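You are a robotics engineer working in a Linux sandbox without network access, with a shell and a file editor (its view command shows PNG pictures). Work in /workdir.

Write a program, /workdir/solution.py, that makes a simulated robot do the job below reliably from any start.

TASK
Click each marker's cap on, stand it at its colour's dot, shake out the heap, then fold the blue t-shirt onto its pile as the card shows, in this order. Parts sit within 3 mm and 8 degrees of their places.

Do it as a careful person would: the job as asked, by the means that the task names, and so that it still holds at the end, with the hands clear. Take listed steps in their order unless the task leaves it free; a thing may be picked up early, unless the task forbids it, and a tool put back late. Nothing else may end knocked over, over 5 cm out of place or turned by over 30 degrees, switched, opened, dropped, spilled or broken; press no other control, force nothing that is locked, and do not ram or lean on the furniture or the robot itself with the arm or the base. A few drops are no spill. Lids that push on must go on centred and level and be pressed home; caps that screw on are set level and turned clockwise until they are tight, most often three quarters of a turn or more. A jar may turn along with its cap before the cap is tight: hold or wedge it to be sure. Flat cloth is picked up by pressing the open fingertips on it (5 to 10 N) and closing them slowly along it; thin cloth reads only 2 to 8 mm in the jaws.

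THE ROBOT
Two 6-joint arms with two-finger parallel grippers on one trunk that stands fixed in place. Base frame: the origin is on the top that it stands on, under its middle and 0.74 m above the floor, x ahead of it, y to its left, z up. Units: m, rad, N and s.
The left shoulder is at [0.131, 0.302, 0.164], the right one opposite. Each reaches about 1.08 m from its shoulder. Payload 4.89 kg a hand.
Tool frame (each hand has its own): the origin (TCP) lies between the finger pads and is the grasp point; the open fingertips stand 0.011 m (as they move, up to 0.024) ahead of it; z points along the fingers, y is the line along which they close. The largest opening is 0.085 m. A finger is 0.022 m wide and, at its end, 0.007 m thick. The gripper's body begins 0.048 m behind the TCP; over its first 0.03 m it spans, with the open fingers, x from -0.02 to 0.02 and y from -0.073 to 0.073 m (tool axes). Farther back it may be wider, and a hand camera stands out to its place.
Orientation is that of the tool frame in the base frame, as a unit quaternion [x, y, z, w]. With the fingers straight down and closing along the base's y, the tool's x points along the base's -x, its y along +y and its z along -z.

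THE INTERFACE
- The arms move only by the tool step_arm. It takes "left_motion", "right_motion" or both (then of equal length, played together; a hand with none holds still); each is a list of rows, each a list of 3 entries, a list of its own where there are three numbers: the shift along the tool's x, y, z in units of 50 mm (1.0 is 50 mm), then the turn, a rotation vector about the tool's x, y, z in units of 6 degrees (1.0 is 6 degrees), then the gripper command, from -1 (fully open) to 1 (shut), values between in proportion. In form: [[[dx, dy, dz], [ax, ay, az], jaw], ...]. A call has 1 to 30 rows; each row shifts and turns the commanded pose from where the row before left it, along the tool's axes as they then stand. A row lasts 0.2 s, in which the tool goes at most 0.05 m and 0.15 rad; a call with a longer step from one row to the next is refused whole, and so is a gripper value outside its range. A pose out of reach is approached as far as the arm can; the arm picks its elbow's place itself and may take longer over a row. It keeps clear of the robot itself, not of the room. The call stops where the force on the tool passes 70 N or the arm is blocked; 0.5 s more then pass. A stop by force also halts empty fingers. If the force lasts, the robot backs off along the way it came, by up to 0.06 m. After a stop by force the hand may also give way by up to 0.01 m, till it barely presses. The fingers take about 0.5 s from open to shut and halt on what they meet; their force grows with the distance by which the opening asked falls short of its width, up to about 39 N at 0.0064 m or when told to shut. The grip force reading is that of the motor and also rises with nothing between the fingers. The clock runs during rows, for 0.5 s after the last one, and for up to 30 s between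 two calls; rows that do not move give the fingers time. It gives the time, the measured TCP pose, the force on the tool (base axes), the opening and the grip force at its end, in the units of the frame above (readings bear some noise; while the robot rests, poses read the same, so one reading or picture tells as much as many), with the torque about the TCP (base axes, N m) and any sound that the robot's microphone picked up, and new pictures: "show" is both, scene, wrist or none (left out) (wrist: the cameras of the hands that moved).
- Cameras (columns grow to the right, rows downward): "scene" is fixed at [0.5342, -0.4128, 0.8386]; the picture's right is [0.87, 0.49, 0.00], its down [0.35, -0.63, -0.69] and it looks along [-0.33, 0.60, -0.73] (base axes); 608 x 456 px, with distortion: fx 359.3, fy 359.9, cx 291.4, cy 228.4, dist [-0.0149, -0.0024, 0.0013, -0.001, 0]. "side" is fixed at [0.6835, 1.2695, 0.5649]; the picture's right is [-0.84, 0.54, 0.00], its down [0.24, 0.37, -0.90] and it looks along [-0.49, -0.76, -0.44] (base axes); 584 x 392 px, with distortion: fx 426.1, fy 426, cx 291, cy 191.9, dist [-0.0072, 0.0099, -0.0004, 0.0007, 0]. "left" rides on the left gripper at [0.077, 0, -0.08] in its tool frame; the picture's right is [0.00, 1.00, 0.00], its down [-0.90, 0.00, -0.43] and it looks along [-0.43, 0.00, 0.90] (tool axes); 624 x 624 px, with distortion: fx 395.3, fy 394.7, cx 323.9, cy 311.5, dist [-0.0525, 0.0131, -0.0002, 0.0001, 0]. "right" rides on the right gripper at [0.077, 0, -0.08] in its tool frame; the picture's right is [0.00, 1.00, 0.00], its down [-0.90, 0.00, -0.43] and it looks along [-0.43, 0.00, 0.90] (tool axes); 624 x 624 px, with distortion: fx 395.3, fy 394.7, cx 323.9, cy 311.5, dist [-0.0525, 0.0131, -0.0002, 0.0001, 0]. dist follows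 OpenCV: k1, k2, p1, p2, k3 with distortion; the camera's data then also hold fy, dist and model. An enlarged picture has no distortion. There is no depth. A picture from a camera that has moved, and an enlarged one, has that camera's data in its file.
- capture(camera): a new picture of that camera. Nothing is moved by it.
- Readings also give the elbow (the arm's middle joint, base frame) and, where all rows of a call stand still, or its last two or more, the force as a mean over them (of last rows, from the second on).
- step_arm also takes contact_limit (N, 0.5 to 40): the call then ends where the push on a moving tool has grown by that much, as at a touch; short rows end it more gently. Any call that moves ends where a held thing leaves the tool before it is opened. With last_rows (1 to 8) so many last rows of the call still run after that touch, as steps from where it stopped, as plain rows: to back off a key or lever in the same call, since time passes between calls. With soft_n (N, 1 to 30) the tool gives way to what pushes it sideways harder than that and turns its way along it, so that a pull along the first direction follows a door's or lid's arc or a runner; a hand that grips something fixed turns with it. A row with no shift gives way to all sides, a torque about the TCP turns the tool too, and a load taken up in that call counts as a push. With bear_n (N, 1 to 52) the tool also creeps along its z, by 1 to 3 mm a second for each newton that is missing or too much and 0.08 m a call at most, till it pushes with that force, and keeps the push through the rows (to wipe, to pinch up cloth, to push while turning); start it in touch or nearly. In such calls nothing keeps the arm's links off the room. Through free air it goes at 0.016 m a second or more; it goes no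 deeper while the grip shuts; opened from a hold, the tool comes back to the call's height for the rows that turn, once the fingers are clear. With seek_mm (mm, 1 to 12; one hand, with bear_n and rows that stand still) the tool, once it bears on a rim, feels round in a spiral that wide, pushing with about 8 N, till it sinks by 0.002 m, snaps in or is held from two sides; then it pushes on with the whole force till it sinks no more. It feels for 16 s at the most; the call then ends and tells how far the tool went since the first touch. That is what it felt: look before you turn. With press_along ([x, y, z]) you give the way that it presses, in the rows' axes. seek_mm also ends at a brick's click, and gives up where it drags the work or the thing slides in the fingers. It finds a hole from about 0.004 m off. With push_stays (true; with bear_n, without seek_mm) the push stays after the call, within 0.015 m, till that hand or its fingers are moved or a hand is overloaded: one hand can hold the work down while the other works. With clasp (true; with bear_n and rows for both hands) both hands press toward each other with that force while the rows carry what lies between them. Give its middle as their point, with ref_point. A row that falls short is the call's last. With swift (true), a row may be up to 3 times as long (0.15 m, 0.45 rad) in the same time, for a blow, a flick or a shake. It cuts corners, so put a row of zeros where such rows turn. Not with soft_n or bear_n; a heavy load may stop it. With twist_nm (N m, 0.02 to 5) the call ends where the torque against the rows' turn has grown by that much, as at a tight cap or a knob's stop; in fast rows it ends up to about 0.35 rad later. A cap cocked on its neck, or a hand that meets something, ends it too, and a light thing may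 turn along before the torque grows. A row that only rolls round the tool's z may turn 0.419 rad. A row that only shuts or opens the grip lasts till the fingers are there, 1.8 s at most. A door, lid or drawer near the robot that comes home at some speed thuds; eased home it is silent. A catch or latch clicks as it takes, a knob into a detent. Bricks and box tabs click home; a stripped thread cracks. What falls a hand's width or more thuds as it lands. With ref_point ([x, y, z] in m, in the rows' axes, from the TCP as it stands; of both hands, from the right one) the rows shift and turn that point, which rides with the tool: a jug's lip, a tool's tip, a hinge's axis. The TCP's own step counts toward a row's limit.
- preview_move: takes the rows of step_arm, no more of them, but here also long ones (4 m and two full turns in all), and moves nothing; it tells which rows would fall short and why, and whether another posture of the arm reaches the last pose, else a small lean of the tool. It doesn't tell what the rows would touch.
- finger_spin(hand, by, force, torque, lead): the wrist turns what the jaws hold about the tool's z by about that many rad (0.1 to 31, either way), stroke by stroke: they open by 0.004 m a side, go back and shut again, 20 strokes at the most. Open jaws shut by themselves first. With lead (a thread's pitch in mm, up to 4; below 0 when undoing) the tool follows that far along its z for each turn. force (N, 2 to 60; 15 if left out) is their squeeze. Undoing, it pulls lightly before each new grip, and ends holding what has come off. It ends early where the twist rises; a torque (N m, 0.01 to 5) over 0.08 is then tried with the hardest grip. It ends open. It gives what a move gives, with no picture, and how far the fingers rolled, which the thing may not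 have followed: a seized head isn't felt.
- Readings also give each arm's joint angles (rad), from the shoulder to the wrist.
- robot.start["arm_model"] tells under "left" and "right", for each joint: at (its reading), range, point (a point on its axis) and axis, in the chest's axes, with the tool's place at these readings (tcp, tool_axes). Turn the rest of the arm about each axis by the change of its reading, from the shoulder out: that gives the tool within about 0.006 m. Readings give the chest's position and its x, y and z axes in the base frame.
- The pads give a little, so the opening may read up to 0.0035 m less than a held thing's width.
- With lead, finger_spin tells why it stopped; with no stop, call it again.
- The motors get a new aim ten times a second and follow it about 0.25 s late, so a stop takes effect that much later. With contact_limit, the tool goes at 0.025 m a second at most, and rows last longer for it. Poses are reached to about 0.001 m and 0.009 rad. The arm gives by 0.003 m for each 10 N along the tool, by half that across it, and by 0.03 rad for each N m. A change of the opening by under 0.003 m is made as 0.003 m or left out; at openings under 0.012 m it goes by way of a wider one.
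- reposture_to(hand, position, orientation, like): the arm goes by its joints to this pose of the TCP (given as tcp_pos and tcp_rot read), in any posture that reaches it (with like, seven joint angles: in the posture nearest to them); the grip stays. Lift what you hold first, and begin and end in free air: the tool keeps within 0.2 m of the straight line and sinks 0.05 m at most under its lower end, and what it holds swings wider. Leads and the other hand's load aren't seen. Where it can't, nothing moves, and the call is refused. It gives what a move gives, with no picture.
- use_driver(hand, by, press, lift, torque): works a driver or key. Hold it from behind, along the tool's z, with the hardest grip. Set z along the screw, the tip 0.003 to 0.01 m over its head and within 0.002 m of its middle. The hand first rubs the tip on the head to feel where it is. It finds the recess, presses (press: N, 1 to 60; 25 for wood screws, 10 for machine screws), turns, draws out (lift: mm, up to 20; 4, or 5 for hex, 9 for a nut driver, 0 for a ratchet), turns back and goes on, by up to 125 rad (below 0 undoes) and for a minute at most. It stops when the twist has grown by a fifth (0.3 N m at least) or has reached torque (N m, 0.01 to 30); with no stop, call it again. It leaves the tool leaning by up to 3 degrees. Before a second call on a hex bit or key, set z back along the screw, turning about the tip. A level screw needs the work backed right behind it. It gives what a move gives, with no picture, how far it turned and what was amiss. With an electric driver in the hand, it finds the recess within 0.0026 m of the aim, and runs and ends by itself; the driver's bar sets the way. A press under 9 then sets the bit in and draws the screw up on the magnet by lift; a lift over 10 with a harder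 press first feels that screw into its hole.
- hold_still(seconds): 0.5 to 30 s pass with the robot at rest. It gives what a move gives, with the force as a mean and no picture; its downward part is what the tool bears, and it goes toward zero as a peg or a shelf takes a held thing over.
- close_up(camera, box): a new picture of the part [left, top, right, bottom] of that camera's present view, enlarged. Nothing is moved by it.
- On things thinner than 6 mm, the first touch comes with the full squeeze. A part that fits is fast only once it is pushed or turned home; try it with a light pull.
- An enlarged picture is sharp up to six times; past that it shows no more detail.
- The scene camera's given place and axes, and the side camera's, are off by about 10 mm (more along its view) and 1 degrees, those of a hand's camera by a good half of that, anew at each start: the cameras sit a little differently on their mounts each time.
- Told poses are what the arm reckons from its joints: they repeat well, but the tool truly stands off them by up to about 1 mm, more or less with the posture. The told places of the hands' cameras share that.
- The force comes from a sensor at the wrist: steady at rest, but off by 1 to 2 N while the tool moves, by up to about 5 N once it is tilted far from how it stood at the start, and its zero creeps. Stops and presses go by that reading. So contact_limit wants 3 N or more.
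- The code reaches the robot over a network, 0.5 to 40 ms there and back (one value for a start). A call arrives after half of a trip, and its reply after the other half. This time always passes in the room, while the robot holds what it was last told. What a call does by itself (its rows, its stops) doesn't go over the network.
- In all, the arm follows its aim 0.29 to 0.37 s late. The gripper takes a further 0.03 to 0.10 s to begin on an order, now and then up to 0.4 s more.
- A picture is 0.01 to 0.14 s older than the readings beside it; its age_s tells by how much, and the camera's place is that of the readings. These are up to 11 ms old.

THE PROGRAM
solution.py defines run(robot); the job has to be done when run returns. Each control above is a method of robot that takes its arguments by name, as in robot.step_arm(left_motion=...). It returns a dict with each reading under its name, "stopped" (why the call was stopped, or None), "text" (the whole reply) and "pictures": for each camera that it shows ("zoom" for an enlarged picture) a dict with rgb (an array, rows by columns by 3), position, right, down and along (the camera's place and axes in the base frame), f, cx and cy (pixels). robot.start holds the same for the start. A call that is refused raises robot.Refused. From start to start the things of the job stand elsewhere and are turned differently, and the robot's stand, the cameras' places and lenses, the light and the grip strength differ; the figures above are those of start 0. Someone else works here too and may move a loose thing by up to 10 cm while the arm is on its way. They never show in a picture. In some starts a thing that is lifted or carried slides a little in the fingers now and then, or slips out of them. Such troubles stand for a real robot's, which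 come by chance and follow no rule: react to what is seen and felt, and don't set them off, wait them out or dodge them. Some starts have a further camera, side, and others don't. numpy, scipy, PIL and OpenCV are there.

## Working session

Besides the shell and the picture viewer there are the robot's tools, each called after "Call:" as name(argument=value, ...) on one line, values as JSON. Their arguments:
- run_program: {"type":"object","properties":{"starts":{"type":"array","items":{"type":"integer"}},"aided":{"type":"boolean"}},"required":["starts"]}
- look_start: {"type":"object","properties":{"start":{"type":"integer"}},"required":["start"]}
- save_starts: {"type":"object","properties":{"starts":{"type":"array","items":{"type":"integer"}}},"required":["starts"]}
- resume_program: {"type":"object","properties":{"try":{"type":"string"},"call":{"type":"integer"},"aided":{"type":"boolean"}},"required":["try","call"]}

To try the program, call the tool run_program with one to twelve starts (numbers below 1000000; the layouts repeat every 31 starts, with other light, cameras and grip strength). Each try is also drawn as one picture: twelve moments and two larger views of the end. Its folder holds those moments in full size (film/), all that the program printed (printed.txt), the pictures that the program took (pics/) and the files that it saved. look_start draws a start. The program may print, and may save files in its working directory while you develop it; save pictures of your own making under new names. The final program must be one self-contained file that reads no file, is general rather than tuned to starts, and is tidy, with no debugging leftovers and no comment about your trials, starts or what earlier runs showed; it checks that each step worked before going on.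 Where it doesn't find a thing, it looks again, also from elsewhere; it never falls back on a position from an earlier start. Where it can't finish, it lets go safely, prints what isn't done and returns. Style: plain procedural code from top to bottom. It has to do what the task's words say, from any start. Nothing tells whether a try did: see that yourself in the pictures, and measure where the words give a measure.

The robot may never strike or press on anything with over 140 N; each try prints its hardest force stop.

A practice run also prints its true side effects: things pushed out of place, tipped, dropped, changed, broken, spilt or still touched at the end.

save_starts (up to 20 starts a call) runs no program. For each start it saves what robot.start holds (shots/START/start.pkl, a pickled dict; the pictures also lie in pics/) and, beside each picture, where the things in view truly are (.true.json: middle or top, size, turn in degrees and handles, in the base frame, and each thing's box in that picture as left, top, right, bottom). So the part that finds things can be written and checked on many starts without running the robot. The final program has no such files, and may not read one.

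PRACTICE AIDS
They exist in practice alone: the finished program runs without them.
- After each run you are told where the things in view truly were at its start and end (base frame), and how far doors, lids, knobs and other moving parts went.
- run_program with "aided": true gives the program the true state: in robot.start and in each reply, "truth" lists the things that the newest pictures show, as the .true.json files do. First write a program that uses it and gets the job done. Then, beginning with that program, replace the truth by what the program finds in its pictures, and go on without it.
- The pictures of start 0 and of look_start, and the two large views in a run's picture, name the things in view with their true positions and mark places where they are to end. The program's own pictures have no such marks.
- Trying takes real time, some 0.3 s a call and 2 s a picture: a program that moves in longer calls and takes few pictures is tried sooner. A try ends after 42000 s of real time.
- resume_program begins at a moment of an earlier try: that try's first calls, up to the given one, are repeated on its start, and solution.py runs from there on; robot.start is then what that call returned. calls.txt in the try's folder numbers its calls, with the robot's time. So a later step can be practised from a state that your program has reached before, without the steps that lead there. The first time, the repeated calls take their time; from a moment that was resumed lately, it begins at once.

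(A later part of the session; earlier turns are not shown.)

```bash
cd /workdir && ls src && wc -l src/*.py && cat dev.sh final.py && cat src/base.py
```

```text
b1.py
b2.py
b3.py
b4.py
b5.py
base.py
base_v1.py
c1.py
cam.py
cloth.py
cloth_v1.py
cloth_v10.py
cloth_v11.py
cloth_v2.py
cloth_v3.py
cloth_v4.py
cloth_v5.py
cloth_v6.py
cloth_v7.py
cloth_v8.py
cloth_v9.py
dbg.py
e1.py
e2.py
e3.py
e4.py
e5.py
e6.py
e7.py
e8.py
e9.py
f1.py
f2.py
f3.py
fold.py
fold_v1.py
g1.py
g2.py
g3.py
g4.py
g5.py
g6.py
g7.py
h1.py
kin.py
kin_old.py
kin_v1.py
kin_v2.py
kin_v3.py
kin_v4.py
kin_v5.py
m1.py
main.py
markers.py
markers_v1.py
markers_v2.py
markers_v3.py
markers_v4.py
q1.py
q2.py
rods.py
rods_v1.py
rods_v2.py
see.py
see_v1.py
see_v2.py
see_v3.py
shirt.py
shirt_v1.py
shirt_v10.py
shirt_v11.py
shirt_v2.py
shirt_v3.py
shirt_v4.py
shirt_v5.py
shirt_v6.py
shirt_v7.py
shirt_v8.py
shirt_v9.py
x1.py
x2.py
x3.py
x4.py
x5.py
y1.py
y2.py
y3.py
z1.py
z2.py
z3.py
    14 src/b1.py
    30 src/b2.py
    87 src/b3.py
    27 src/b4.py
    28 src/b5.py
   158 src/base.py
   155 src/base_v1.py
    64 src/c1.py
   110 src/cam.py
   186 src/cloth.py
   149 src/cloth_v1.py
   186 src/cloth_v10.py
   186 src/cloth_v11.py
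   123 src/cloth_v2.py
   146 src/cloth_v3.py
   148 src/cloth_v4.py
   156 src/cloth_v5.py
   156 src/cloth_v6.py
   166 src/cloth_v7.py
   166 src/cloth_v8.py
   184 src/cloth_v9.py
   184 src/dbg.py
    33 src/e1.py
    24 src/e2.py
    51 src/e3.py
    37 src/e4.py
    31 src/e5.py
    45 src/e6.py
    89 src/e7.py
    51 src/e8.py
    64 src/e9.py
    71 src/f1.py
    34 src/f2.py
    34 src/f3.py
   151 src/fold.py
   159 src/fold_v1.py
    88 src/g1.py
    91 src/g2.py
    55 src/g3.py
    14 src/g4.py
    52 src/g5.py
    84 src/g6.py
    65 src/g7.py
   117 src/h1.py
   200 src/kin.py
    67 src/kin_old.py
   125 src/kin_v1.py
   166 src/kin_v2.py
   182 src/kin_v3.py
   185 src/kin_v4.py
   187 src/kin_v5.py
    13 src/m1.py
    35 src/main.py
   500 src/markers.py
   296 src/markers_v1.py
   460 src/markers_v2.py
   484 src/markers_v3.py
   500 src/markers_v4.py
    20 src/q1.py
    25 src/q2.py
   102 src/rods.py
    96 src/rods_v1.py
    96 src/rods_v2.py
   155 src/see.py
   138 src/see_v1.py
   139 src/see_v2.py
   142 src/see_v3.py
   479 src/shirt.py
   284 src/shirt_v1.py
   479 src/shirt_v10.py
   479 src/shirt_v11.py
   302 src/shirt_v2.py
   328 src/shirt_v3.py
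   396 src/shirt_v4.py
   405 src/shirt_v5.py
   435 src/shirt_v6.py
   449 src/shirt_v7.py
   471 src/shirt_v8.py
   477 src/shirt_v9.py
    20 src/x1.py
    18 src/x2.py
    52 src/x3.py
    48 src/x4.py
   134 src/x5.py
    17 src/y1.py
    17 src/y2.py
    39 src/y3.py
    92 src/z1.py
    52 src/z2.py
    35 src/z3.py
 14070 total
./mk.sh base.py kin.py cam.py dbg.py rods.py markers.py cloth.py see.py shirt.py ${1:-main.py}
import re,sys,subprocess
out=''
for f in 'base kin cam rods markers cloth see shirt main'.split():
    out+=''.join(l for l in open(f'/workdir/src/{f}.py') if not l.rstrip().endswith('#D'))
out=re.sub(r'\n{4,}','\n\n\n',out)
open('/workdir/solution.py','w').write(out)
compile(out,'solution.py','exec')
import ast,builtins
tree=ast.parse(out)
defs={n.id for n in ast.walk(tree) if isinstance(n,ast.Name) and isinstance(n.ctx,ast.Store)}|{n.name for n in ast.walk(tree) if isinstance(n,(ast.FunctionDef,ast.ClassDef,ast.ExceptHandler))}|{n.arg for n in ast.walk(tree) if isinstance(n,ast.arg)}|{(a.asname or a.name) for n in ast.walk(tree) if isinstance(n,(ast.Import,ast.ImportFrom)) for a in n.names}
uses={n.id for n in ast.walk(tree) if isinstance(n,ast.Name) and isinstance(n.ctx,ast.Load)}
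print('undefined',uses-defs-set(dir(builtins)),'unused',defs-uses-{None,'_','run'},len(out.splitlines()),'lines')
import itertools
import math
import numpy as np
import cv2
from scipy import ndimage
from scipy.optimize import least_squares
from scipy.spatial.transform import Rotation as Rot

HANDS = ("left", "right")
X, Y, Z = np.eye(3)
DEG = math.pi / 180
OTHER = {"left": "right", "right": "left"}
OPEN = 0.085
ARM_BASE = np.array([0.06, -0.42, 0.164])
CAMERA = np.array([0.077, 0.0, -0.08])
COLOURS = ("red", "yellow", "green", "purple")
BLOCK_TOP = 0.049
S = {}


class Stuck(Exception):
    pass


def attempt(step, *facts):
    """Does a step that may fail, and tells whether it went through."""
    try:
        step(*facts)
    except Stuck as trouble:
        print(f"Setback: {trouble}.")
        failed(trouble)  #D
        return False
    return True


def unit(v):
    v = np.asarray(v, float)
    return v / max(np.linalg.norm(v), 1e-12)


def vec(x, y, z):
    return np.array([x, y, z], float)


def at(p, z):
    return vec(p[0], p[1], z)


def flat(angle):
    return vec(math.cos(angle), math.sin(angle), 0)


def spin(axis, angle):
    return cv2.Rodrigues(unit(axis) * angle)[0]


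def frame(z, y):
    z = unit(z)
    y = np.asarray(y, float)
    y = unit(y - z * (y @ z))
    return np.column_stack([np.cross(y, z), y, z])


def tool(heading=0.0, tilt=0.0):
    """Fingers leaning from straight down toward the heading (degrees); the camera rides on the heading's side."""
    return spin(Z, heading * DEG) @ spin(Y, -tilt * DEG) @ frame(-Z, -Y)


def begin(robot):
    S.update(robot=robot, last=robot.start, heard="", rods={}, held={}, failures=0, dice=np.random.default_rng(0), shift=np.zeros(3), jaw={h: -1.0 for h in HANDS}, mount={h: np.zeros(6) for h in HANDS},
             table=np.array([[-0.28, -0.53], [0.52, 0.95]]))
    S["block moved"], S["pile moved"] = np.zeros((2, 3))


def call(name, **kw):
    try:
        reply = getattr(S["robot"], name)(**kw)
    except S["robot"].Refused as refusal:
        raise Stuck(f"a call was refused: {refusal}")
    if "left_tcp_pos" in reply:
        S["last"], S["heard"] = reply, reply.get("heard") or S["heard"]
    return reply


def pose(hand):
    r = S["last"]
    return np.array(r[hand + "_tcp_pos"], float), Rot.from_quat(r[hand + "_tcp_rot"]).as_matrix()


def opening(hand):
    return S["last"][hand + "_gripper_width"]


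def force(hand):
    return np.array(S["last"][hand + "_contact_force"], float)


def jaw_of(width):
    return float(np.clip(1 - 2 * width / OPEN, -1, 1))


def tip_ahead(width):
    return float(np.interp(width, [0, 0.02, 0.04, 0.06, OPEN], [0.0235, 0.024, 0.022, 0.018, 0.010]))


def line(a, b, n):
    (p, R), (q, Q) = a[:2], b[:2]
    w = Rot.from_matrix(R.T @ Q).as_rotvec()
    return [(p + (q - p) * k / n, R @ Rot.from_rotvec(w * k / n).as_matrix(), *b[2:]) for k in range(1, n + 1)]


def rows_between(a, b, step, turn):
    return int(max(1, math.ceil(np.linalg.norm(b[0] - a[0]) / step), math.ceil(Rot.from_matrix(a[1].T @ b[1]).magnitude() / turn)))


def rows_of(hand, path):
    (p, R), rows = pose(hand), []
    for q, Q, *width in path:
        if width:
            S["jaw"][hand] = jaw_of(width[0])
        rows.append([(R.T @ (q - p) / 0.05).tolist(), (Rot.from_matrix(R.T @ Q).as_rotvec() / (6 * DEG)).tolist(), S["jaw"][hand]])
        p, R = q, Q
    return rows


def play(paths, **kw):
    count = max(len(path) for path in paths.values())
    for first in range(0, count, 30):
        parts = {h: (path + path[-1:] * (count - len(path)))[first:first + 30] for h, path in paths.items()}
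        reply = call("step_arm", **{h + "_motion": rows_of(h, part) for h, part in parts.items()}, **kw)
        if reply["stopped"] and "contact_limit" in kw:
            return reply
        if reply["stopped"]:
            raise Stuck("a move was stopped: " + reply["stopped"])
        for hand, part in parts.items():
            if f"{hand} hand out of reach" in reply["text"] and np.linalg.norm(pose(hand)[0] - part[-1][0]) > 0.012:
                edge_away(hand)
                raise Stuck("an arm fell short of its goal")
    return reply


def through(stops, step=0.048, turn=0.145):
    """Rows for both hands through a list of stops; each stop maps hands to (place, axes[, opening])."""
    hands = [h for h in HANDS if any(h in s for s in stops)]
    now = {h: pose(h) for h in hands}
    paths = {h: [] for h in hands}
    for stop in stops:
        goal = {h: (np.array(stop[h][0], float), *stop[h][1:]) if h in stop else now[h][:2] for h in hands}
        n = max(rows_between(now[h], goal[h], stop.get("step", step), turn) for h in hands)
        for h in hands:
            paths[h] += line(now[h], goal[h], max(n, stop.get("rows", 1)))
        now = goal
    return paths


def go(*stops, step=0.048, turn=0.145, **kw):
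    goal = {h: kw.pop(h) for h in HANDS if h in kw}
    return play(through(list(stops) or [goal], step, turn), **kw)
```

```bash
cd /workdir && cat src/kin.py
```

```text
FIXED = np.array([[[0.085, -0.217, 0], [0.485, 0.213, 0.009]], [[0.083, -0.217, 0], [0.487, -0.206, 0.021]], [[0.083, 0.202, 0], [0.487, 0.213, 0.021]],
                  [[0.093, 0.023, 0], [0.161, 0.193, BLOCK_TOP]], [[0.22, -0.032, 0], [0.475, 0.19, 0.052]]])
# For each part of an arm, from the shoulder to the fingers: its count of spheres, their radius, and the radius that the robot itself keeps clear.
LINKS = np.array([(3, 0.074, 0.093), (8, 0.06, 0.072), (2, 0.064, 0.089), (10, 0.048, 0.05), (4, 0.046, 0.053), (2, 0.046, 0.053), (6, 0.044, 0.043),
                  (2, 0.028, 0.022), (2, 0.018, 0.018), (1, 0.012, 0.03)])
ARM_RADII, GUARD_RADII = np.repeat(LINKS[:, 1:], LINKS[:, 0].astype(int), axis=0).T
OWN_GUARDS = GUARD_RADII[:, None] + GUARD_RADII
GUARDS = OWN_GUARDS + 0.005
GUARDS[:29, [34, -1]] += 0.028
GUARDS = np.maximum(GUARDS, GUARDS.T)
OWN_GUARDS[26] += 0.009
FOOT_GUARDS = ARM_RADII + 0.072
FOOT_GUARDS[[34, -1]] += 0.039


def dot(a, b):
    return (a * b).sum(-1, keepdims=True)


def arm(hand, p, R):
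    """The arm's posture for tool poses: its last joint's angle, its margin to the joint limits, and the middles of spheres that cover it."""
    mirror = vec(1, 1 if hand == "right" else -1, 1)
    x, y, z, p = R[..., 0] * mirror, R[..., 1] * mirror, R[..., 2] * mirror, p * mirror
    wrist = p - 0.242 * z
    to_x, to_y = dot(wrist - ARM_BASE, X), dot(wrist - ARM_BASE, Y)
    swing = np.arctan2(to_y, to_x) - np.arcsin(np.minimum(1.0, 0.134 / np.hypot(to_x, to_y)))
    out, side = np.cos(swing) * X + np.sin(swing) * Y, np.cos(swing) * Y - np.sin(swing) * X
    link = np.cross(z, side)
    link = link / np.sqrt(dot(link, link) + 1e-12)
    knuckle = wrist - 0.1 * link
    far, high = dot(knuckle - ARM_BASE, out), dot(knuckle - ARM_BASE, Z)
    bend = np.arccos(np.clip((far ** 2 + high ** 2 - 0.425 ** 2 - 0.392 ** 2) / (2 * 0.425 * 0.392), -1, 1))
    lift = np.arctan2(far, high) - np.arctan2(0.392 * np.sin(bend), 0.425 + 0.392 * np.cos(bend))
    pitch = lift + bend + np.arctan2(dot(link, Z), dot(link, out))
    roll = np.arctan2(dot(x, np.cross(link, z)), -dot(x, link))
    margins = [bend - 0.3, 2.8 - bend, lift + 1.6, pitch + 1.1, 4.7 - pitch, np.arccos(np.minimum(np.abs(dot(z, side)), 1)) - 0.3, 3.0 - np.abs(roll),
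               swing + 2.85, np.hypot(to_x, to_y) - 0.15]
    upper = np.sin(lift) * out + np.cos(lift) * Z
    elbow = ARM_BASE + 0.425 * upper
    links = [(ARM_BASE + 0.065 * side, ARM_BASE + 0.143 * side), (ARM_BASE - 0.035 * upper + 0.149 * side, elbow + 0.01 * upper + 0.1 * side),
             (elbow - 0.01 * upper + 0.08 * side, elbow - 0.028 * upper + 0.16 * side), (elbow + 0.005 * side, knuckle - 0.13 * side), (knuckle - 0.135 * side, knuckle - 0.01 * side),
             (knuckle + 0.025 * link, knuckle + 0.068 * link), (wrist - 0.025 * z, wrist + 0.16 * z), (p + 0.04 * x - 0.10 * z, p + 0.08 * x - 0.095 * z),
             (p - 0.055 * y - 0.052 * z, p + 0.055 * y - 0.052 * z), (p, p)]
    middles = np.concatenate([np.linspace(a, b, int(n), axis=-2) for (a, b), n in zip(links, LINKS[:, 0])], axis=-2) * mirror
    return roll[..., 0] * mirror[1], np.min(margins, axis=0)[..., 0], middles


def hand_balls(p, R, width):
    """Spheres that cover the fingers, the gripper's body and its camera."""
    tip, half = tip_ahead(width), width / 2
    finger = [(x * (0.011 - r), half + r, tip - back, r) for back, r in [(0.0036, 0.0036), (0.011, 0.004), (0.02, 0.006), (0.032, 0.008)] for x in (-1, 0, 1)]
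    finger += [(0, half + 0.016, tip - 0.05, 0.014), (0, 0.04 + 0.3 * half, -0.055, 0.02), (0, 0.02, -0.07, 0.022)]
    balls = np.array(finger + [(x, -y, z, r) for x, y, z, r in finger] + [(0, 0, -0.11, 0.044), (0, 0, -0.16, 0.044), (0.08, 0, -0.09, 0.028), (0.05, 0, -0.10, 0.025)])
    return p[..., None, :] + balls[:, :3] @ np.swapaxes(R, -1, -2), balls[:, 3]


def boxes():
    placed = FIXED + S["shift"]
    placed[3] += S["block moved"]
    placed[4] += S["pile moved"]
    return placed


def clutter(centres, radii, but=(), tall=False):
    """How far these spheres keep from the table and from what is on it, or only from the tall things."""
    x, y, z = np.moveaxis(centres, -1, 0)
    outside = np.maximum(boxes()[:, 0] - centres[..., None, :], centres[..., None, :] - boxes()[:, 1])
    far = [(np.linalg.norm(np.maximum(outside, 0), axis=-1) + np.minimum(outside.max(-1), 0)).min(-1)]
    if not tall:
        far += [z + 0.04 * (y > S["table"][1, 1] + radii), np.hypot(x, y) - np.where(z < 0.14, 0.056, 0.03), np.hypot(x - ARM_BASE[0], np.abs(y) + ARM_BASE[1]) - 0.08]
    for key, rod in S["rods"].items():
        if key not in but and (rod["kind"] == "standing" or not tall):
            reach = rod["length"] / 2 - 0.005
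            along = np.clip(dot(centres - rod["centre"], rod["axis"]), -reach, reach + 0.03 * (rod["kind"] == "marker"))
            far.append(np.linalg.norm(centres - rod["centre"] - along * rod["axis"], axis=-1) - 0.01)
    return (np.min(far, axis=0) - radii).min(-1)


def apart(c, d, guards=GUARDS):
    """The gap between two sets of spheres; by default, those of the two arms."""
    squares = dot(c, c) + np.swapaxes(dot(d, d), -1, -2) - 2 * c @ np.swapaxes(d, -1, -2)
    return (np.sqrt(np.maximum(squares, 0)) - guards).min((-1, -2))


def gaps(margin, c):
    """How far an arm keeps from its limits, the walls, the table, the things on it, the leaning card, itself and the robot's fixed parts."""
    (x, y, z), r, (low, high) = np.moveaxis(c[..., :-1, :], -1, 0), ARM_RADII[:-1], S["table"]
    bases = np.hypot(np.hypot(c[..., 0] - ARM_BASE[0], np.abs(c[..., 1]) + ARM_BASE[1]), np.maximum(c[..., 2] - 0.18, 0)) - FOOT_GUARDS
    around = np.min([x - low[0], y - low[1], z + 0.04 * (y > high[1] + r), np.hypot(x, y) - np.where(z - r / 2 < 0.12, 0.055, 0.028)], axis=0) - r
    card = np.hypot(np.maximum(0.89 * x + 0.45 * z + 0.027, z - 0.285).clip(0), (np.abs(y - S["shift"][1] - 0.18) - 0.275).clip(0)) - r
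    itself = apart(c[..., 26:, :], c[..., :11, :], OWN_GUARDS[26:, :11])
    return np.min([margin / 2, around.min(-1), bases[..., 20:].min(-1), clutter(c[..., :-1, :], r, tall=True), card[..., 13:].min(-1), itself], axis=0)


def room(hand, p, R, other=None):
    _, margin, c = arm(hand, p, R)
    return np.minimum(gaps(margin, c), apart(c, arm(OTHER[hand], *(other or pose(OTHER[hand]))[:2])[2]))


def stacked(poses):
    return np.array([q[0] for q in poses]), np.array([q[1] for q in poses])


def sweep(hand, a, b, n):
    """n poses from a to b on a straight line; the tool rolls the way round that its last joint allows."""
    (p, R), (q, Q) = a[:2], b[:2]
    first, last = arm(hand, p, R)[0], arm(hand, q, Q)[0]
    lean = np.cross(R[:, 2], Q[:, 2])
    angle = math.atan2(np.linalg.norm(lean), R[:, 2] @ Q[:, 2])
    parts = np.arange(1, n + 1) / n
    poses = [(p + (q - p) * t, spin(lean, angle * t) @ R) for t in parts]
    rolls = first + (last - first) * parts - arm(hand, *stacked(poses))[0]
    return [(place, axes @ spin(Z, roll), *b[2:]) for (place, axes), roll in zip(poses, rolls)]


def route(hand, now, stops):
    """Rows from a pose through the stops, short enough for the tool's speed."""
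    path = []
    for stop in stops:
        n = rows_between(now, stop, 0.048, 0.14)
        while True:
            leg = sweep(hand, now, stop, n)
            if all(rows_between(a, b, 0.049, 0.148) == 1 for a, b in zip([now] + leg, leg)) or n > 90:
                break
            n += max(1, n // 4)
        path, now = path + leg, stop
    return path


def leeway(hand, poses, other):
    """For each pose, the room that the arm has and how far the hand, with a rod that it holds, keeps from the things on the table."""
    p, R = stacked(poses)
    free = np.minimum(room(hand, p, R, other), clutter(*hand_balls(p, R, max(opening(hand), *poses[-1][2:], 0))))
    if hand in S["held"]:
        free = np.minimum(free, clutter(p[:, None] + np.linspace(*ends(S["held"][hand]), 8) @ np.swapaxes(R, 1, 2), 0.012))
    return free


def free_way(hand, start, goal, other, high):
    """Rows through free air between two poses: straight if there is room, else by ever wider detours. None if there is no way."""
    enough = min(0.015, max(leeway(hand, [start, goal], other).min(), 0) - 0.003)
    best, dice, (halfway, axes) = (enough - 0.008, None), np.random.default_rng(0), sweep(hand, start, goal[:2], 2)[0]
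    for wide in [0, *np.linspace(0.04, 0.45, 150)]:
        level, back = high + dice.uniform(0, wide / 2), dice.choice([0, min(wide, 0.1)])
        first, last = ([(at(p - back * R[:, 2], level), R, *width)] * bool(p[2] < level - 0.002) for p, R, *width in (start[:2], goal))
        place = halfway + wide * unit(dice.normal(size=3))
        middle = [(at(place, max(place[2], level)), spin(dice.normal(size=3), dice.uniform(0, 1.5 * wide)) @ axes)] * bool(wide)
        if wide and leeway(hand, middle, other)[0] < enough:
            continue
        path = route(hand, start, first + middle + last + [goal])
        best = max(best, (leeway(hand, path, other).min(), path), key=lambda b: b[0])
        if best[0] >= enough:
            break
    return best[1]


def edge_away(hand):
    """Eases a hand that is hemmed in a little way toward more room, along a line that the robot allows."""
    p, R = pose(hand)
    if leeway(hand, [(p, R)], None)[0] < 0.02:
        lines = [line((p, R), (p - 0.04 * tool(heading, tilt)[:, 2], R), 8) for tilt in (20, 45, 70, 90) for heading in range(0, 360, 30)]
        for path in sorted(lines, key=lambda path: -leeway(hand, path, None).mean())[:24]:
            motion = {hand + "_motion": rows_of(hand, path)}
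            if "fall short" not in call("preview_move", **motion)["text"]:
                return call("step_arm", **motion, contact_limit=6)


def travel(hand, p, R, *width, high=0.0):
    path = free_way(hand, pose(hand), (np.array(p, float), R, *width), pose(OTHER[hand]), high)
    if path is None:
        edge_away(hand)
        raise Stuck(f"the {hand} arm finds no free way")
    return play({hand: path})


def rest():
    return vec(0.42, -0.06, 0.28) + S["shift"], tool(130, 10)


def approach(goals):
    """The hands through free air to their poses: together if there is room, else one after the other."""
    paths = {h: route(h, pose(h), [g]) for h, g in goals.items()}
    if len(paths) == 2:
        count = max(len(p) for p in paths.values())
        paths = {h: p + p[-1:] * (count - len(p)) for h, p in paths.items()}
        if min(leeway(h, paths[h], stacked(paths[OTHER[h]])).min() for h in HANDS) > 0.01:
            return play(paths)
    moves = sorted(goals.items(), key=lambda move: -min(room(move[0], *move[1][:2]), 0.03))
    for order in [moves, moves[::-1], [("right", rest())] + sorted(moves, key=lambda move: move[0])][:len(moves) * 2 - 1]:
        now, paths = {h: pose(h) for h in HANDS}, []
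        for hand, goal in order:
            paths.append(room(hand, *goal[:2], now[OTHER[hand]]) > 0 and free_way(hand, now[hand], goal, now[OTHER[hand]], 0.08))
            now[hand] = goal
            if not paths[-1]:
                break
        else:
            return [play({hand: path}) for (hand, _), path in zip(order, paths)]
    raise Stuck("the arms find no free way")
```

```bash
cd /workdir && cat -n src/shirt.py | head -260
```

```text
     1	
     2	
     3	NECK, GRIP_LINE, ABOUT_AHEAD = 0.476, 0.398, range(75, 130, 5)
     4	FOOT, PILE, PILE_HALF = ARM_BASE * [1, -1, 0], vec(0.35, 0.081, 0.05), np.array([0.122, 0.1075])
     5	# The way of the hands that lay the folded shirt down: toward the collars from the pile's middle, and above the pile's top.
     6	LAYING = [(-0.143, 0.24), (-0.143, 0.185), (-0.081, 0.157), (-0.002, 0.096), (0.056, 0.021)]
     7	# Seconds after which the shirt isn't shaken out anew, and after which nothing more is tried with it.
     8	PATIENCE = 1100, 1500
     9	
    10	
    11	def inspect(z=0.003):
    12	    """The shirt on the table, seen by both hands' cameras; None if it isn't there."""
    13	    approach({"left": lookout("left", vec(0.31, 0.53, 0) + S["shift"], 0.62, (270, 300, 240, 330), rest()), "right": (*rest(), OPEN)})
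    14	    views = [glance("left")]
    15	    approach({"left": ASIDE, "right": lookout("right", vec(0.31, 0.38, 0) + S["shift"], 0.48, (100, 120, 80, 140), ASIDE)})
    16	    views.append(glance("right"))
    17	    keep(S.get("tag", "table"), views)  #D
    18	    return cloth_map(views, z)
    19	
    20	
    21	def pile_view(z, distance, heading, tilt):
    22	    middle = at(PILE + S["shift"] + S["pile moved"], z)
    23	    approach({"left": ASIDE, "right": lookout("right", middle, distance, heading + np.array([0, 20, -20, 40]), ASIDE, (tilt, tilt + 10, tilt + 25))})
    24	    return glance("right", False)
    25	
    26	
    27	def inspect_pile(z):
    28	    """The pile, and what lies on it, from straight above."""
    29	    views = [pile_view(PILE[2], 0.40, 120, 15)]
    30	    keep("pile" if z > 0.05 else "bare", views)  #D
    31	    m = cloth_map(views, z, (-np.inf, boxes()[0, 1, 1] + 0.03))
    32	    if m is None:
    33	        raise Stuck("the pile isn't found")
    34	    return m
    35	
    36	
    37	def find_pile():
    38	    """The pile's middle, the way in which its collars point and where its print lies."""
    39	    m = inspect_pile(0.047)
    40	    (x, y), _, angle = cv2.minAreaRect((m["points"] * 1000).astype(np.float32))
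    41	    S["pile"], S["print"] = vec(x / 1000, y / 1000, (135 + (angle + 45) % 90) * DEG), find_print(m)
    42	    S["pile moved"] = at(S["pile"] - PILE - S["shift"], 0)
    43	    print("pile", S["pile moved"], S["pile"][2] / DEG, _, in_shirt(S["pile"], S["print"]))  #D
    44	
    45	
    46	def pile_top():
    47	    """A grid of points on the top of the pile, in rows from its folds to its collars."""
    48	    views = [pile_view(0.06, 0.33, heading, tilt) for heading, tilt in [(105, 25), (135, 8), (180, 25)]]
    49	    keep("stereo", views)  #D
    50	    grid = on_shirt(S["pile"], *np.mgrid[-0.10:0.10:0.001, -0.08:0.08:0.001])
    51	    return grid + relief(views, grid)[..., None] * Z
    52	
    53	
    54	def ways(lie):
    55	    """The directions up the shirt and to its right."""
    56	    return flat(lie[2]), flat(lie[2] - math.pi / 2)
    57	
    58	
    59	def in_reach(spot):
    60	    """The nearest spot that is on the table and far enough from the left arm's foot."""
    61	    off_foot = at(spot - FOOT, 0)
    62	    return np.minimum(spot + unit(off_foot) * max(0.128 - np.linalg.norm(off_foot), 0), at(S["table"][1] - 0.012, 0))
    63	
    64	
    65	def edge_at(m, point, way, depth=0.007):
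    66	    """The spot so deep inside the shirt's outline on a line through the point, on the side to which the way leads."""
    67	    points = at(point, 0) + np.arange(-0.06, 0.06, 0.001)[:, None] * way
    68	    inside = np.flatnonzero(read(m, "outside", points) < 0)
    69	    return points[inside.max(initial=0)] - depth * way
    70	
    71	
    72	def corner_at(m, point, way, within):
    73	    """The point of the shirt near this one that lies farthest along a way."""
    74	    near = m["points"][np.linalg.norm(m["points"] - point[:2], axis=1) < within]
    75	    if not len(near):
    76	        raise Stuck("the shirt's corner isn't where it should be")
    77	    return at(near[(near @ way[:2]).argmax()], 0)
    78	
    79	
    80	def end_hold(m, end):
    81	    """A spot just inside this end of the shirt, and the way out from it."""
    82	    out = unit(end - at(m["points"][np.linalg.norm(m["points"] - end[:2], axis=1) < 0.035].mean(0), 0) + 1e-4 * X)
    83	    return in_reach(end - 0.008 * out), out
    84	
    85	
    86	def hem_hold(m, lie, side):
    87	    up, out = ways(lie)[0], side * ways(lie)[1]
    88	    return in_reach(edge_at(m, corner_at(m, on_shirt(lie, 0, 0.17 * side), out - up, 0.1) + 0.016 * up, out))
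    89	
    90	
    91	def cuff_hold(m, lie, side, u):
    92	    """A spot on the cuff, so far up the shirt, and the way out from it."""
    93	    out = on_shirt((0, 0, lie[2]), -0.575, 0.818 * side)
    94	    return in_reach(edge_at(m, on_shirt(lie, u, side * (0.21 + 0.7 * (u - 0.268))), out)), out
    95	
    96	
    97	def sleeve_hold(m, lie, side):
    98	    """A spot on the sleeve's upper edge, from which the opposite hem corner hangs lowest, and the way out from it."""
    99	    out = on_shirt((0, 0, lie[2]), 0.84, 0.54 * side)
   100	    return in_reach(edge_at(m, on_shirt(lie, 0.385, 0.2 * side), out, 0.01)), out
   101	
   102	
   103	def clear_of_shoulder(spots):
   104	    """The shift along the table that brings these spots out from under the left shoulder."""
   105	    return max(0.0, *(0.3 - spot[0] for spot in spots)) * X + 0.05 * Z
   106	
   107	
   108	def hanging_length():
   109	    """How far the shirt hangs down from the left hand."""
   110	    top = tip_of("left")
   111	    approach({"right": lookout("right", at(top, 0.3), 0.5, (90, 75, 105), None, (80, 70, 60))})
   112	    v = glance("right")
   113	    keep("hang", [v])  #D
   114	    heights, across = np.arange(top[2] - 0.15, 0.03, -0.004), unit(np.cross(top - v["place"], Z))
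   115	    grid = at(top, 0) + heights[:, None, None] * Z + np.arange(-0.16, 0.16, 0.004)[:, None] * across
   116	    labels, count = ndimage.label(ndimage.binary_opening(is_blue(warp(v, grid)) & (warp(v, grid, v["hidden"]) == 0), iterations=2))
   117	    if not count:
   118	        raise Stuck("the shirt doesn't hang from the hand")
   119	    return top[2] - heights[(labels == 1 + np.bincount(labels.ravel())[1:].argmax()).any(1)].min()
   120	
   121	
   122	def over_the_edge(span, z):
   123	    edge, y = S["table"][1, 0], max(0.24, 0.26 + S["shift"][1])
   124	    return {"right": vec(edge + 0.04, y, z), "left": vec(edge + 0.02, y + span, z)}
   125	
   126	
   127	def stretch(span):
   128	    """Draws the left hand so far from the right one, or till the shirt between them is taut, and gives the span that it leaves."""
   129	    right = tip_of("right")
   130	    way = unit(tip_of("left") - right)
   131	    if follow(plan({"left": [right + span * way], "right": [right]}), step=0.004, contact_limit=3)["stopped"]:
   132	        span = np.linalg.norm(tip_of("left") - right) - 0.015
   133	        follow(plan({"left": [right + span * way], "right": [right]}))
   134	    return span
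   135	
   136	
   137	def shake_out(spot, out):
   138	    """Shakes the shirt from this spot, takes its lowest corner with the right hand, shakes it between both and draws it onto the table."""
   139	    edge, dy = S["table"][1, 0], max(S["shift"][1], 0)
   140	    tail, way = vec(edge - 0.105, 0.30 + dy, 0), flat(110 * DEG)
   141	    turn = ((125 - math.atan2(out[1], out[0]) / DEG + 180) % 360 - 180) * (spot[2] >= 0)
   142	    free = spot + (clear_of_shoulder([spot]) if spot[1] < 0.65 else 0.05 * Z)
   143	    approach({"right": (*rest(), OPEN)})
   144	    turning = [np.r_[at((free + tail) / 2 + 0.07 * X, 0.6), turn / 2], np.r_[at(tail + 0.07 * way, 0.66), turn]]
   145	    follow(pinch({"left": [spot, free, at(free, 0.3), *turning]}, {"left": out}, 0.03))
   146	    print("turn", turn, lean_of("left"))  #D
   147	    S["lifted"] = True
   148	    for _ in range(2):
   149	        shake(["left"], 0.10, 3)
   150	        length = hanging_length()
   151	        if length > 0.42:
   152	            break
   153	    drawn = min(0.40, length - 0.05)
   154	    follow(plan({"left": [at(tail, length + 0.02), at(tail + 0.10 * way, length - 0.06), at(tail + drawn * way, length + 0.07 - drawn)]}))
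   155	    approach({"right": lookout("right", tail + 0.08 * way, 0.35, (90, 110, 70))})
   156	    views = [glance("right")]
   157	    keep("tail", views)  #D
   158	    m = cloth_map(views, 0.005)
   159	    if m is None:
   160	        raise Stuck("the shirt's lower end isn't seen")
   161	    spot, out = end_hold(m, corner_at(m, vec(1.35, tail[1], 0), -way, 1))
   162	    span = 0.087 + 0.69 * np.linalg.norm((tip_of("left") - spot)[:2]) + 0.9 * tip_of("left")[2]
   163	    slack = over_the_edge(span - 0.04, 0.37)
   164	    pinch({"right": [spot, at(spot, 0.22), slack["right"]]}, {"right": out})
   165	    follow(plan({h: [at(tip_of(h), max(0.22, tip_of(h)[2] + 0.05)), slack[h]] for h in HANDS}))
   166	    span = stretch(span)
   167	    print("length", length, "span", span, force("left"), force("right"), lean_of("left"), lean_of("right"))  #D
   168	    shake(HANDS, 0.09, 2)
   169	    end = vec(edge - 0.18 + 0.27 * dy, 0.29 + 0.8 * dy, 0)
   170	    rights = [over_the_edge(span, 0.14)["right"], at(end + 0.10 * X, 0.07), at(end, 0.012)]
   171	    follow(plan({"right": rights, "left": [r + span * flat(angle * DEG) for r, angle in zip(rights, (93, 113, 134 + 45 * dy))]}))
   172	    release(0.03, HANDS)
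   173	
   174	
   175	def from_rim(lie):
   176	    """How far the spread shirt's hem keeps from the board's rim."""
   177	    return on_shirt(lie, 0, np.array([-0.17, 0.17]))[:, 1].min() - boxes()[0, 1, 1]
   178	
   179	
   180	def best_lie():
   181	    """Where the spread shirt fits best between the board, the left arm's foot and the table's edges."""
   182	    edge = outline([1, -1])[0]
   183	
   184	    def space(lie):
   185	        points = on_shirt(lie, *edge.T)
   186	        x, y = S["table"][1] - points[:, :2].max(0)
   187	        foot = np.linalg.norm(points - FOOT, axis=1).min() - 0.075
   188	        return min(foot, (x + 0.035) / 2, (y + 0.07) / 3, (from_rim(lie) - 0.005) / 2, 0.015) - 0.01 * lie[1]
   189	
   190	    return max((vec(S["table"][1, 0] - 0.008 - 0.17 * math.sin(angle * DEG), y, angle * DEG) for angle in range(92, 108, 2) for y in np.arange(0.24, 0.42, 0.01)), key=space)
   191	
   192	
   193	def drawing_in(span, right_angle, left_angle):
   194	    """The tracks on which the hands draw the hanging shirt flat over the table's front edge; their turns count from these angles of the shirt."""
   195	    goal, tracks = best_lie(), {h: [] for h in HANDS}
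   196	    out, angle, front, end = ways(goal)[1], goal[2] / DEG, over_the_edge(0, 0.37)["right"] + [0.05, 0.025, 0], on_shirt(goal, 0.014, -0.16)
   197	    for point, along, slope, down in [(front, 93, 90, 0), (at(front, 0.14), 95, 90, 0), (at(end + 0.33 * out, 0.10), angle, 60, 0),
   198	                                      (at(end + 0.2 * out, 0.06), angle, 25, 0), (at(end + 0.06 * out, 0.035), angle, 8, 0.55), (at(end, 0.007), angle, 0, 1)]:
   199	        point[1] = min(point[1], max(S["table"][1, 1] - NECK, end[1]))
   200	        ahead = 0.09 * down * (math.sin(slope * DEG) * Z - math.cos(slope * DEG) * out)
   201	        tracks["right"].append(np.r_[point, along - right_angle])
   202	        tracks["left"].append(np.r_[point + (span - max(0.012, span - 0.366) * down) * unit(0.35 * flat(along * DEG) + ahead), along - left_angle + 35 * down])
   203	    return {h: stroked(track, -0.03 * out) for h, track in tracks.items()}
   204	
   205	
   206	def spread(m, lie, side):
   207	    """Lifts the shirt by the hem corner and the sleeve of this side, shakes it and draws it flat. Taken by its outer side, it is turned over.
   208	    The more it lay doubled, the wider it is stretched."""
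   209	    (cuff, off_cuff), hem, armpit = cuff_hold(m, lie, side, 0.345), hem_hold(m, lie, side), on_shirt(lie, *HALF_SHIRT[2] * [1, side])
   210	    wide = np.interp(len(m["points"]) * CELL ** 2, [0.13, 0.16], [0.392, 0.373])
   211	    span, free = min(np.linalg.norm(hem - armpit) + np.linalg.norm(cuff - armpit), 0.365), clear_of_shoulder([(hem + cuff) / 2])
   212	    drawing = drawing_in(span, lie[2] / DEG, lie[2] / DEG - 35 * side)
   213	    tracks = {h: [spot, spot + free, at(spot + free + 0.03 * X, 0.22)] + drawing[h] for h, spot in [("right", hem), ("left", cuff)]}
   214	    follow(pinch(tracks, {"right": side * ways(lie)[1], "left": off_cuff})[:3])
   215	    legs = plan(drawing_in(stretch(wide), 93, 93))
   216	    print("span", span, np.linalg.norm(tip_of("left") - tip_of("right")), force("left"), force("right"), len(m["points"]) * CELL ** 2)  #D
   217	    shake(HANDS, 0.09, 2)
   218	    lay(legs[1:], 0.048)
   219	
   220	
   221	def smooth(m, lie):
   222	    """Draws hem corners and shoulders that lie short of their places outward, which takes the pleats out, and draws the shirt off the board's rim."""
   223	    (up, right), near = ways(lie), from_rim(lie)
   224	    away = (0.03 - near) * (near < 0.012)
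   225	    for side in (1, -1):
   226	        hem, seam, shoulder = np.maximum(read(m, "outside", on_shirt(lie, [0, 0.03, 0.455], np.array([0.14, 0.17, 0.115]) * side)), 0)
   227	        shifts = {"right": seam * side * right + (away - hem) * up, "left": (away + 1.1 * shoulder) * up}
   228	        ends = {"right": in_reach(on_shirt(lie, 0.022 + away - min(near, 0), 0.01 + 0.128 * side)), "left": in_reach(on_shirt(lie, 0.425 + away, 0.115 * side))}
   229	        if max(hem, seam, shoulder, away) > 0.008:
   230	            slide({h: (ends[h] - shifts[h], shifts[h], side * right) for h in HANDS})
   231	
   232	
   233	def find_heap():
   234	    """A spot by which to lift the shirt from the shelf beside the table, and the way out from it."""
   235	    looks = [(vec(x, 0.95, -0.04) + S["shift"], heading) for x, heading in [(0.02, 200), (0.2, 160), (-0.1, 240)]]
   236	    for _ in range(5):
   237	        target, heading = looks.pop(0)
   238	        approach({"left": lookout("left", target, 0.38, (heading, heading + 30, heading - 30), rest()), "right": (*rest(), OPEN)})
   239	        views = [glance("left")]
   240	        keep("heap", views)  #D
   241	        m = cloth_map(views, -0.03, (S["table"][1, 1], np.inf))
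   242	        if m and np.linalg.norm(m["points"].mean(0) - target[:2]) < 0.06:
   243	            out = flat(S["dice"].uniform(188, 197) * DEG)
   244	            return at(edge_at(m, at(m["points"].mean(0), 0) + 0.09 * out, out, 0.008), -0.04), out
   245	        looks.insert(0 if m else len(looks), (at(m["points"].mean(0), -0.04) if m else target, heading))
   246	    raise Stuck("the shirt isn't found")
   247	
   248	
   249	def any_hold(m, heading):
   250	    """A spot by which to lift the shirt, and the way out from it: its end toward the heading if it lies on the table,
   251	    else its side on the pile, else the heap's edge."""
   252	    points = m["points"] if m else np.zeros((0, 2))
   253	    clear = np.linalg.norm(points - FOOT[:2], axis=1) > 0.24
   254	    free = points[clear & (points[:, 1] > boxes()[0, 1, 1] + 0.035) & (points < S["table"][1] - 0.01).all(1)]
   255	    if len(free) * CELL ** 2 > 0.003:
   256	        return end_hold(m, at(free[(free @ flat(S["dice"].normal(heading, 15) * DEG)[:2]).argmax()], 0))
   257	    if S.get("lifted"):
   258	        top = pile_top().reshape(-1, 3)
   259	        covered = top[top[:, 2] > PILE[2] + 0.005]
   260	        if len(covered) > 0.12 * len(top):
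```

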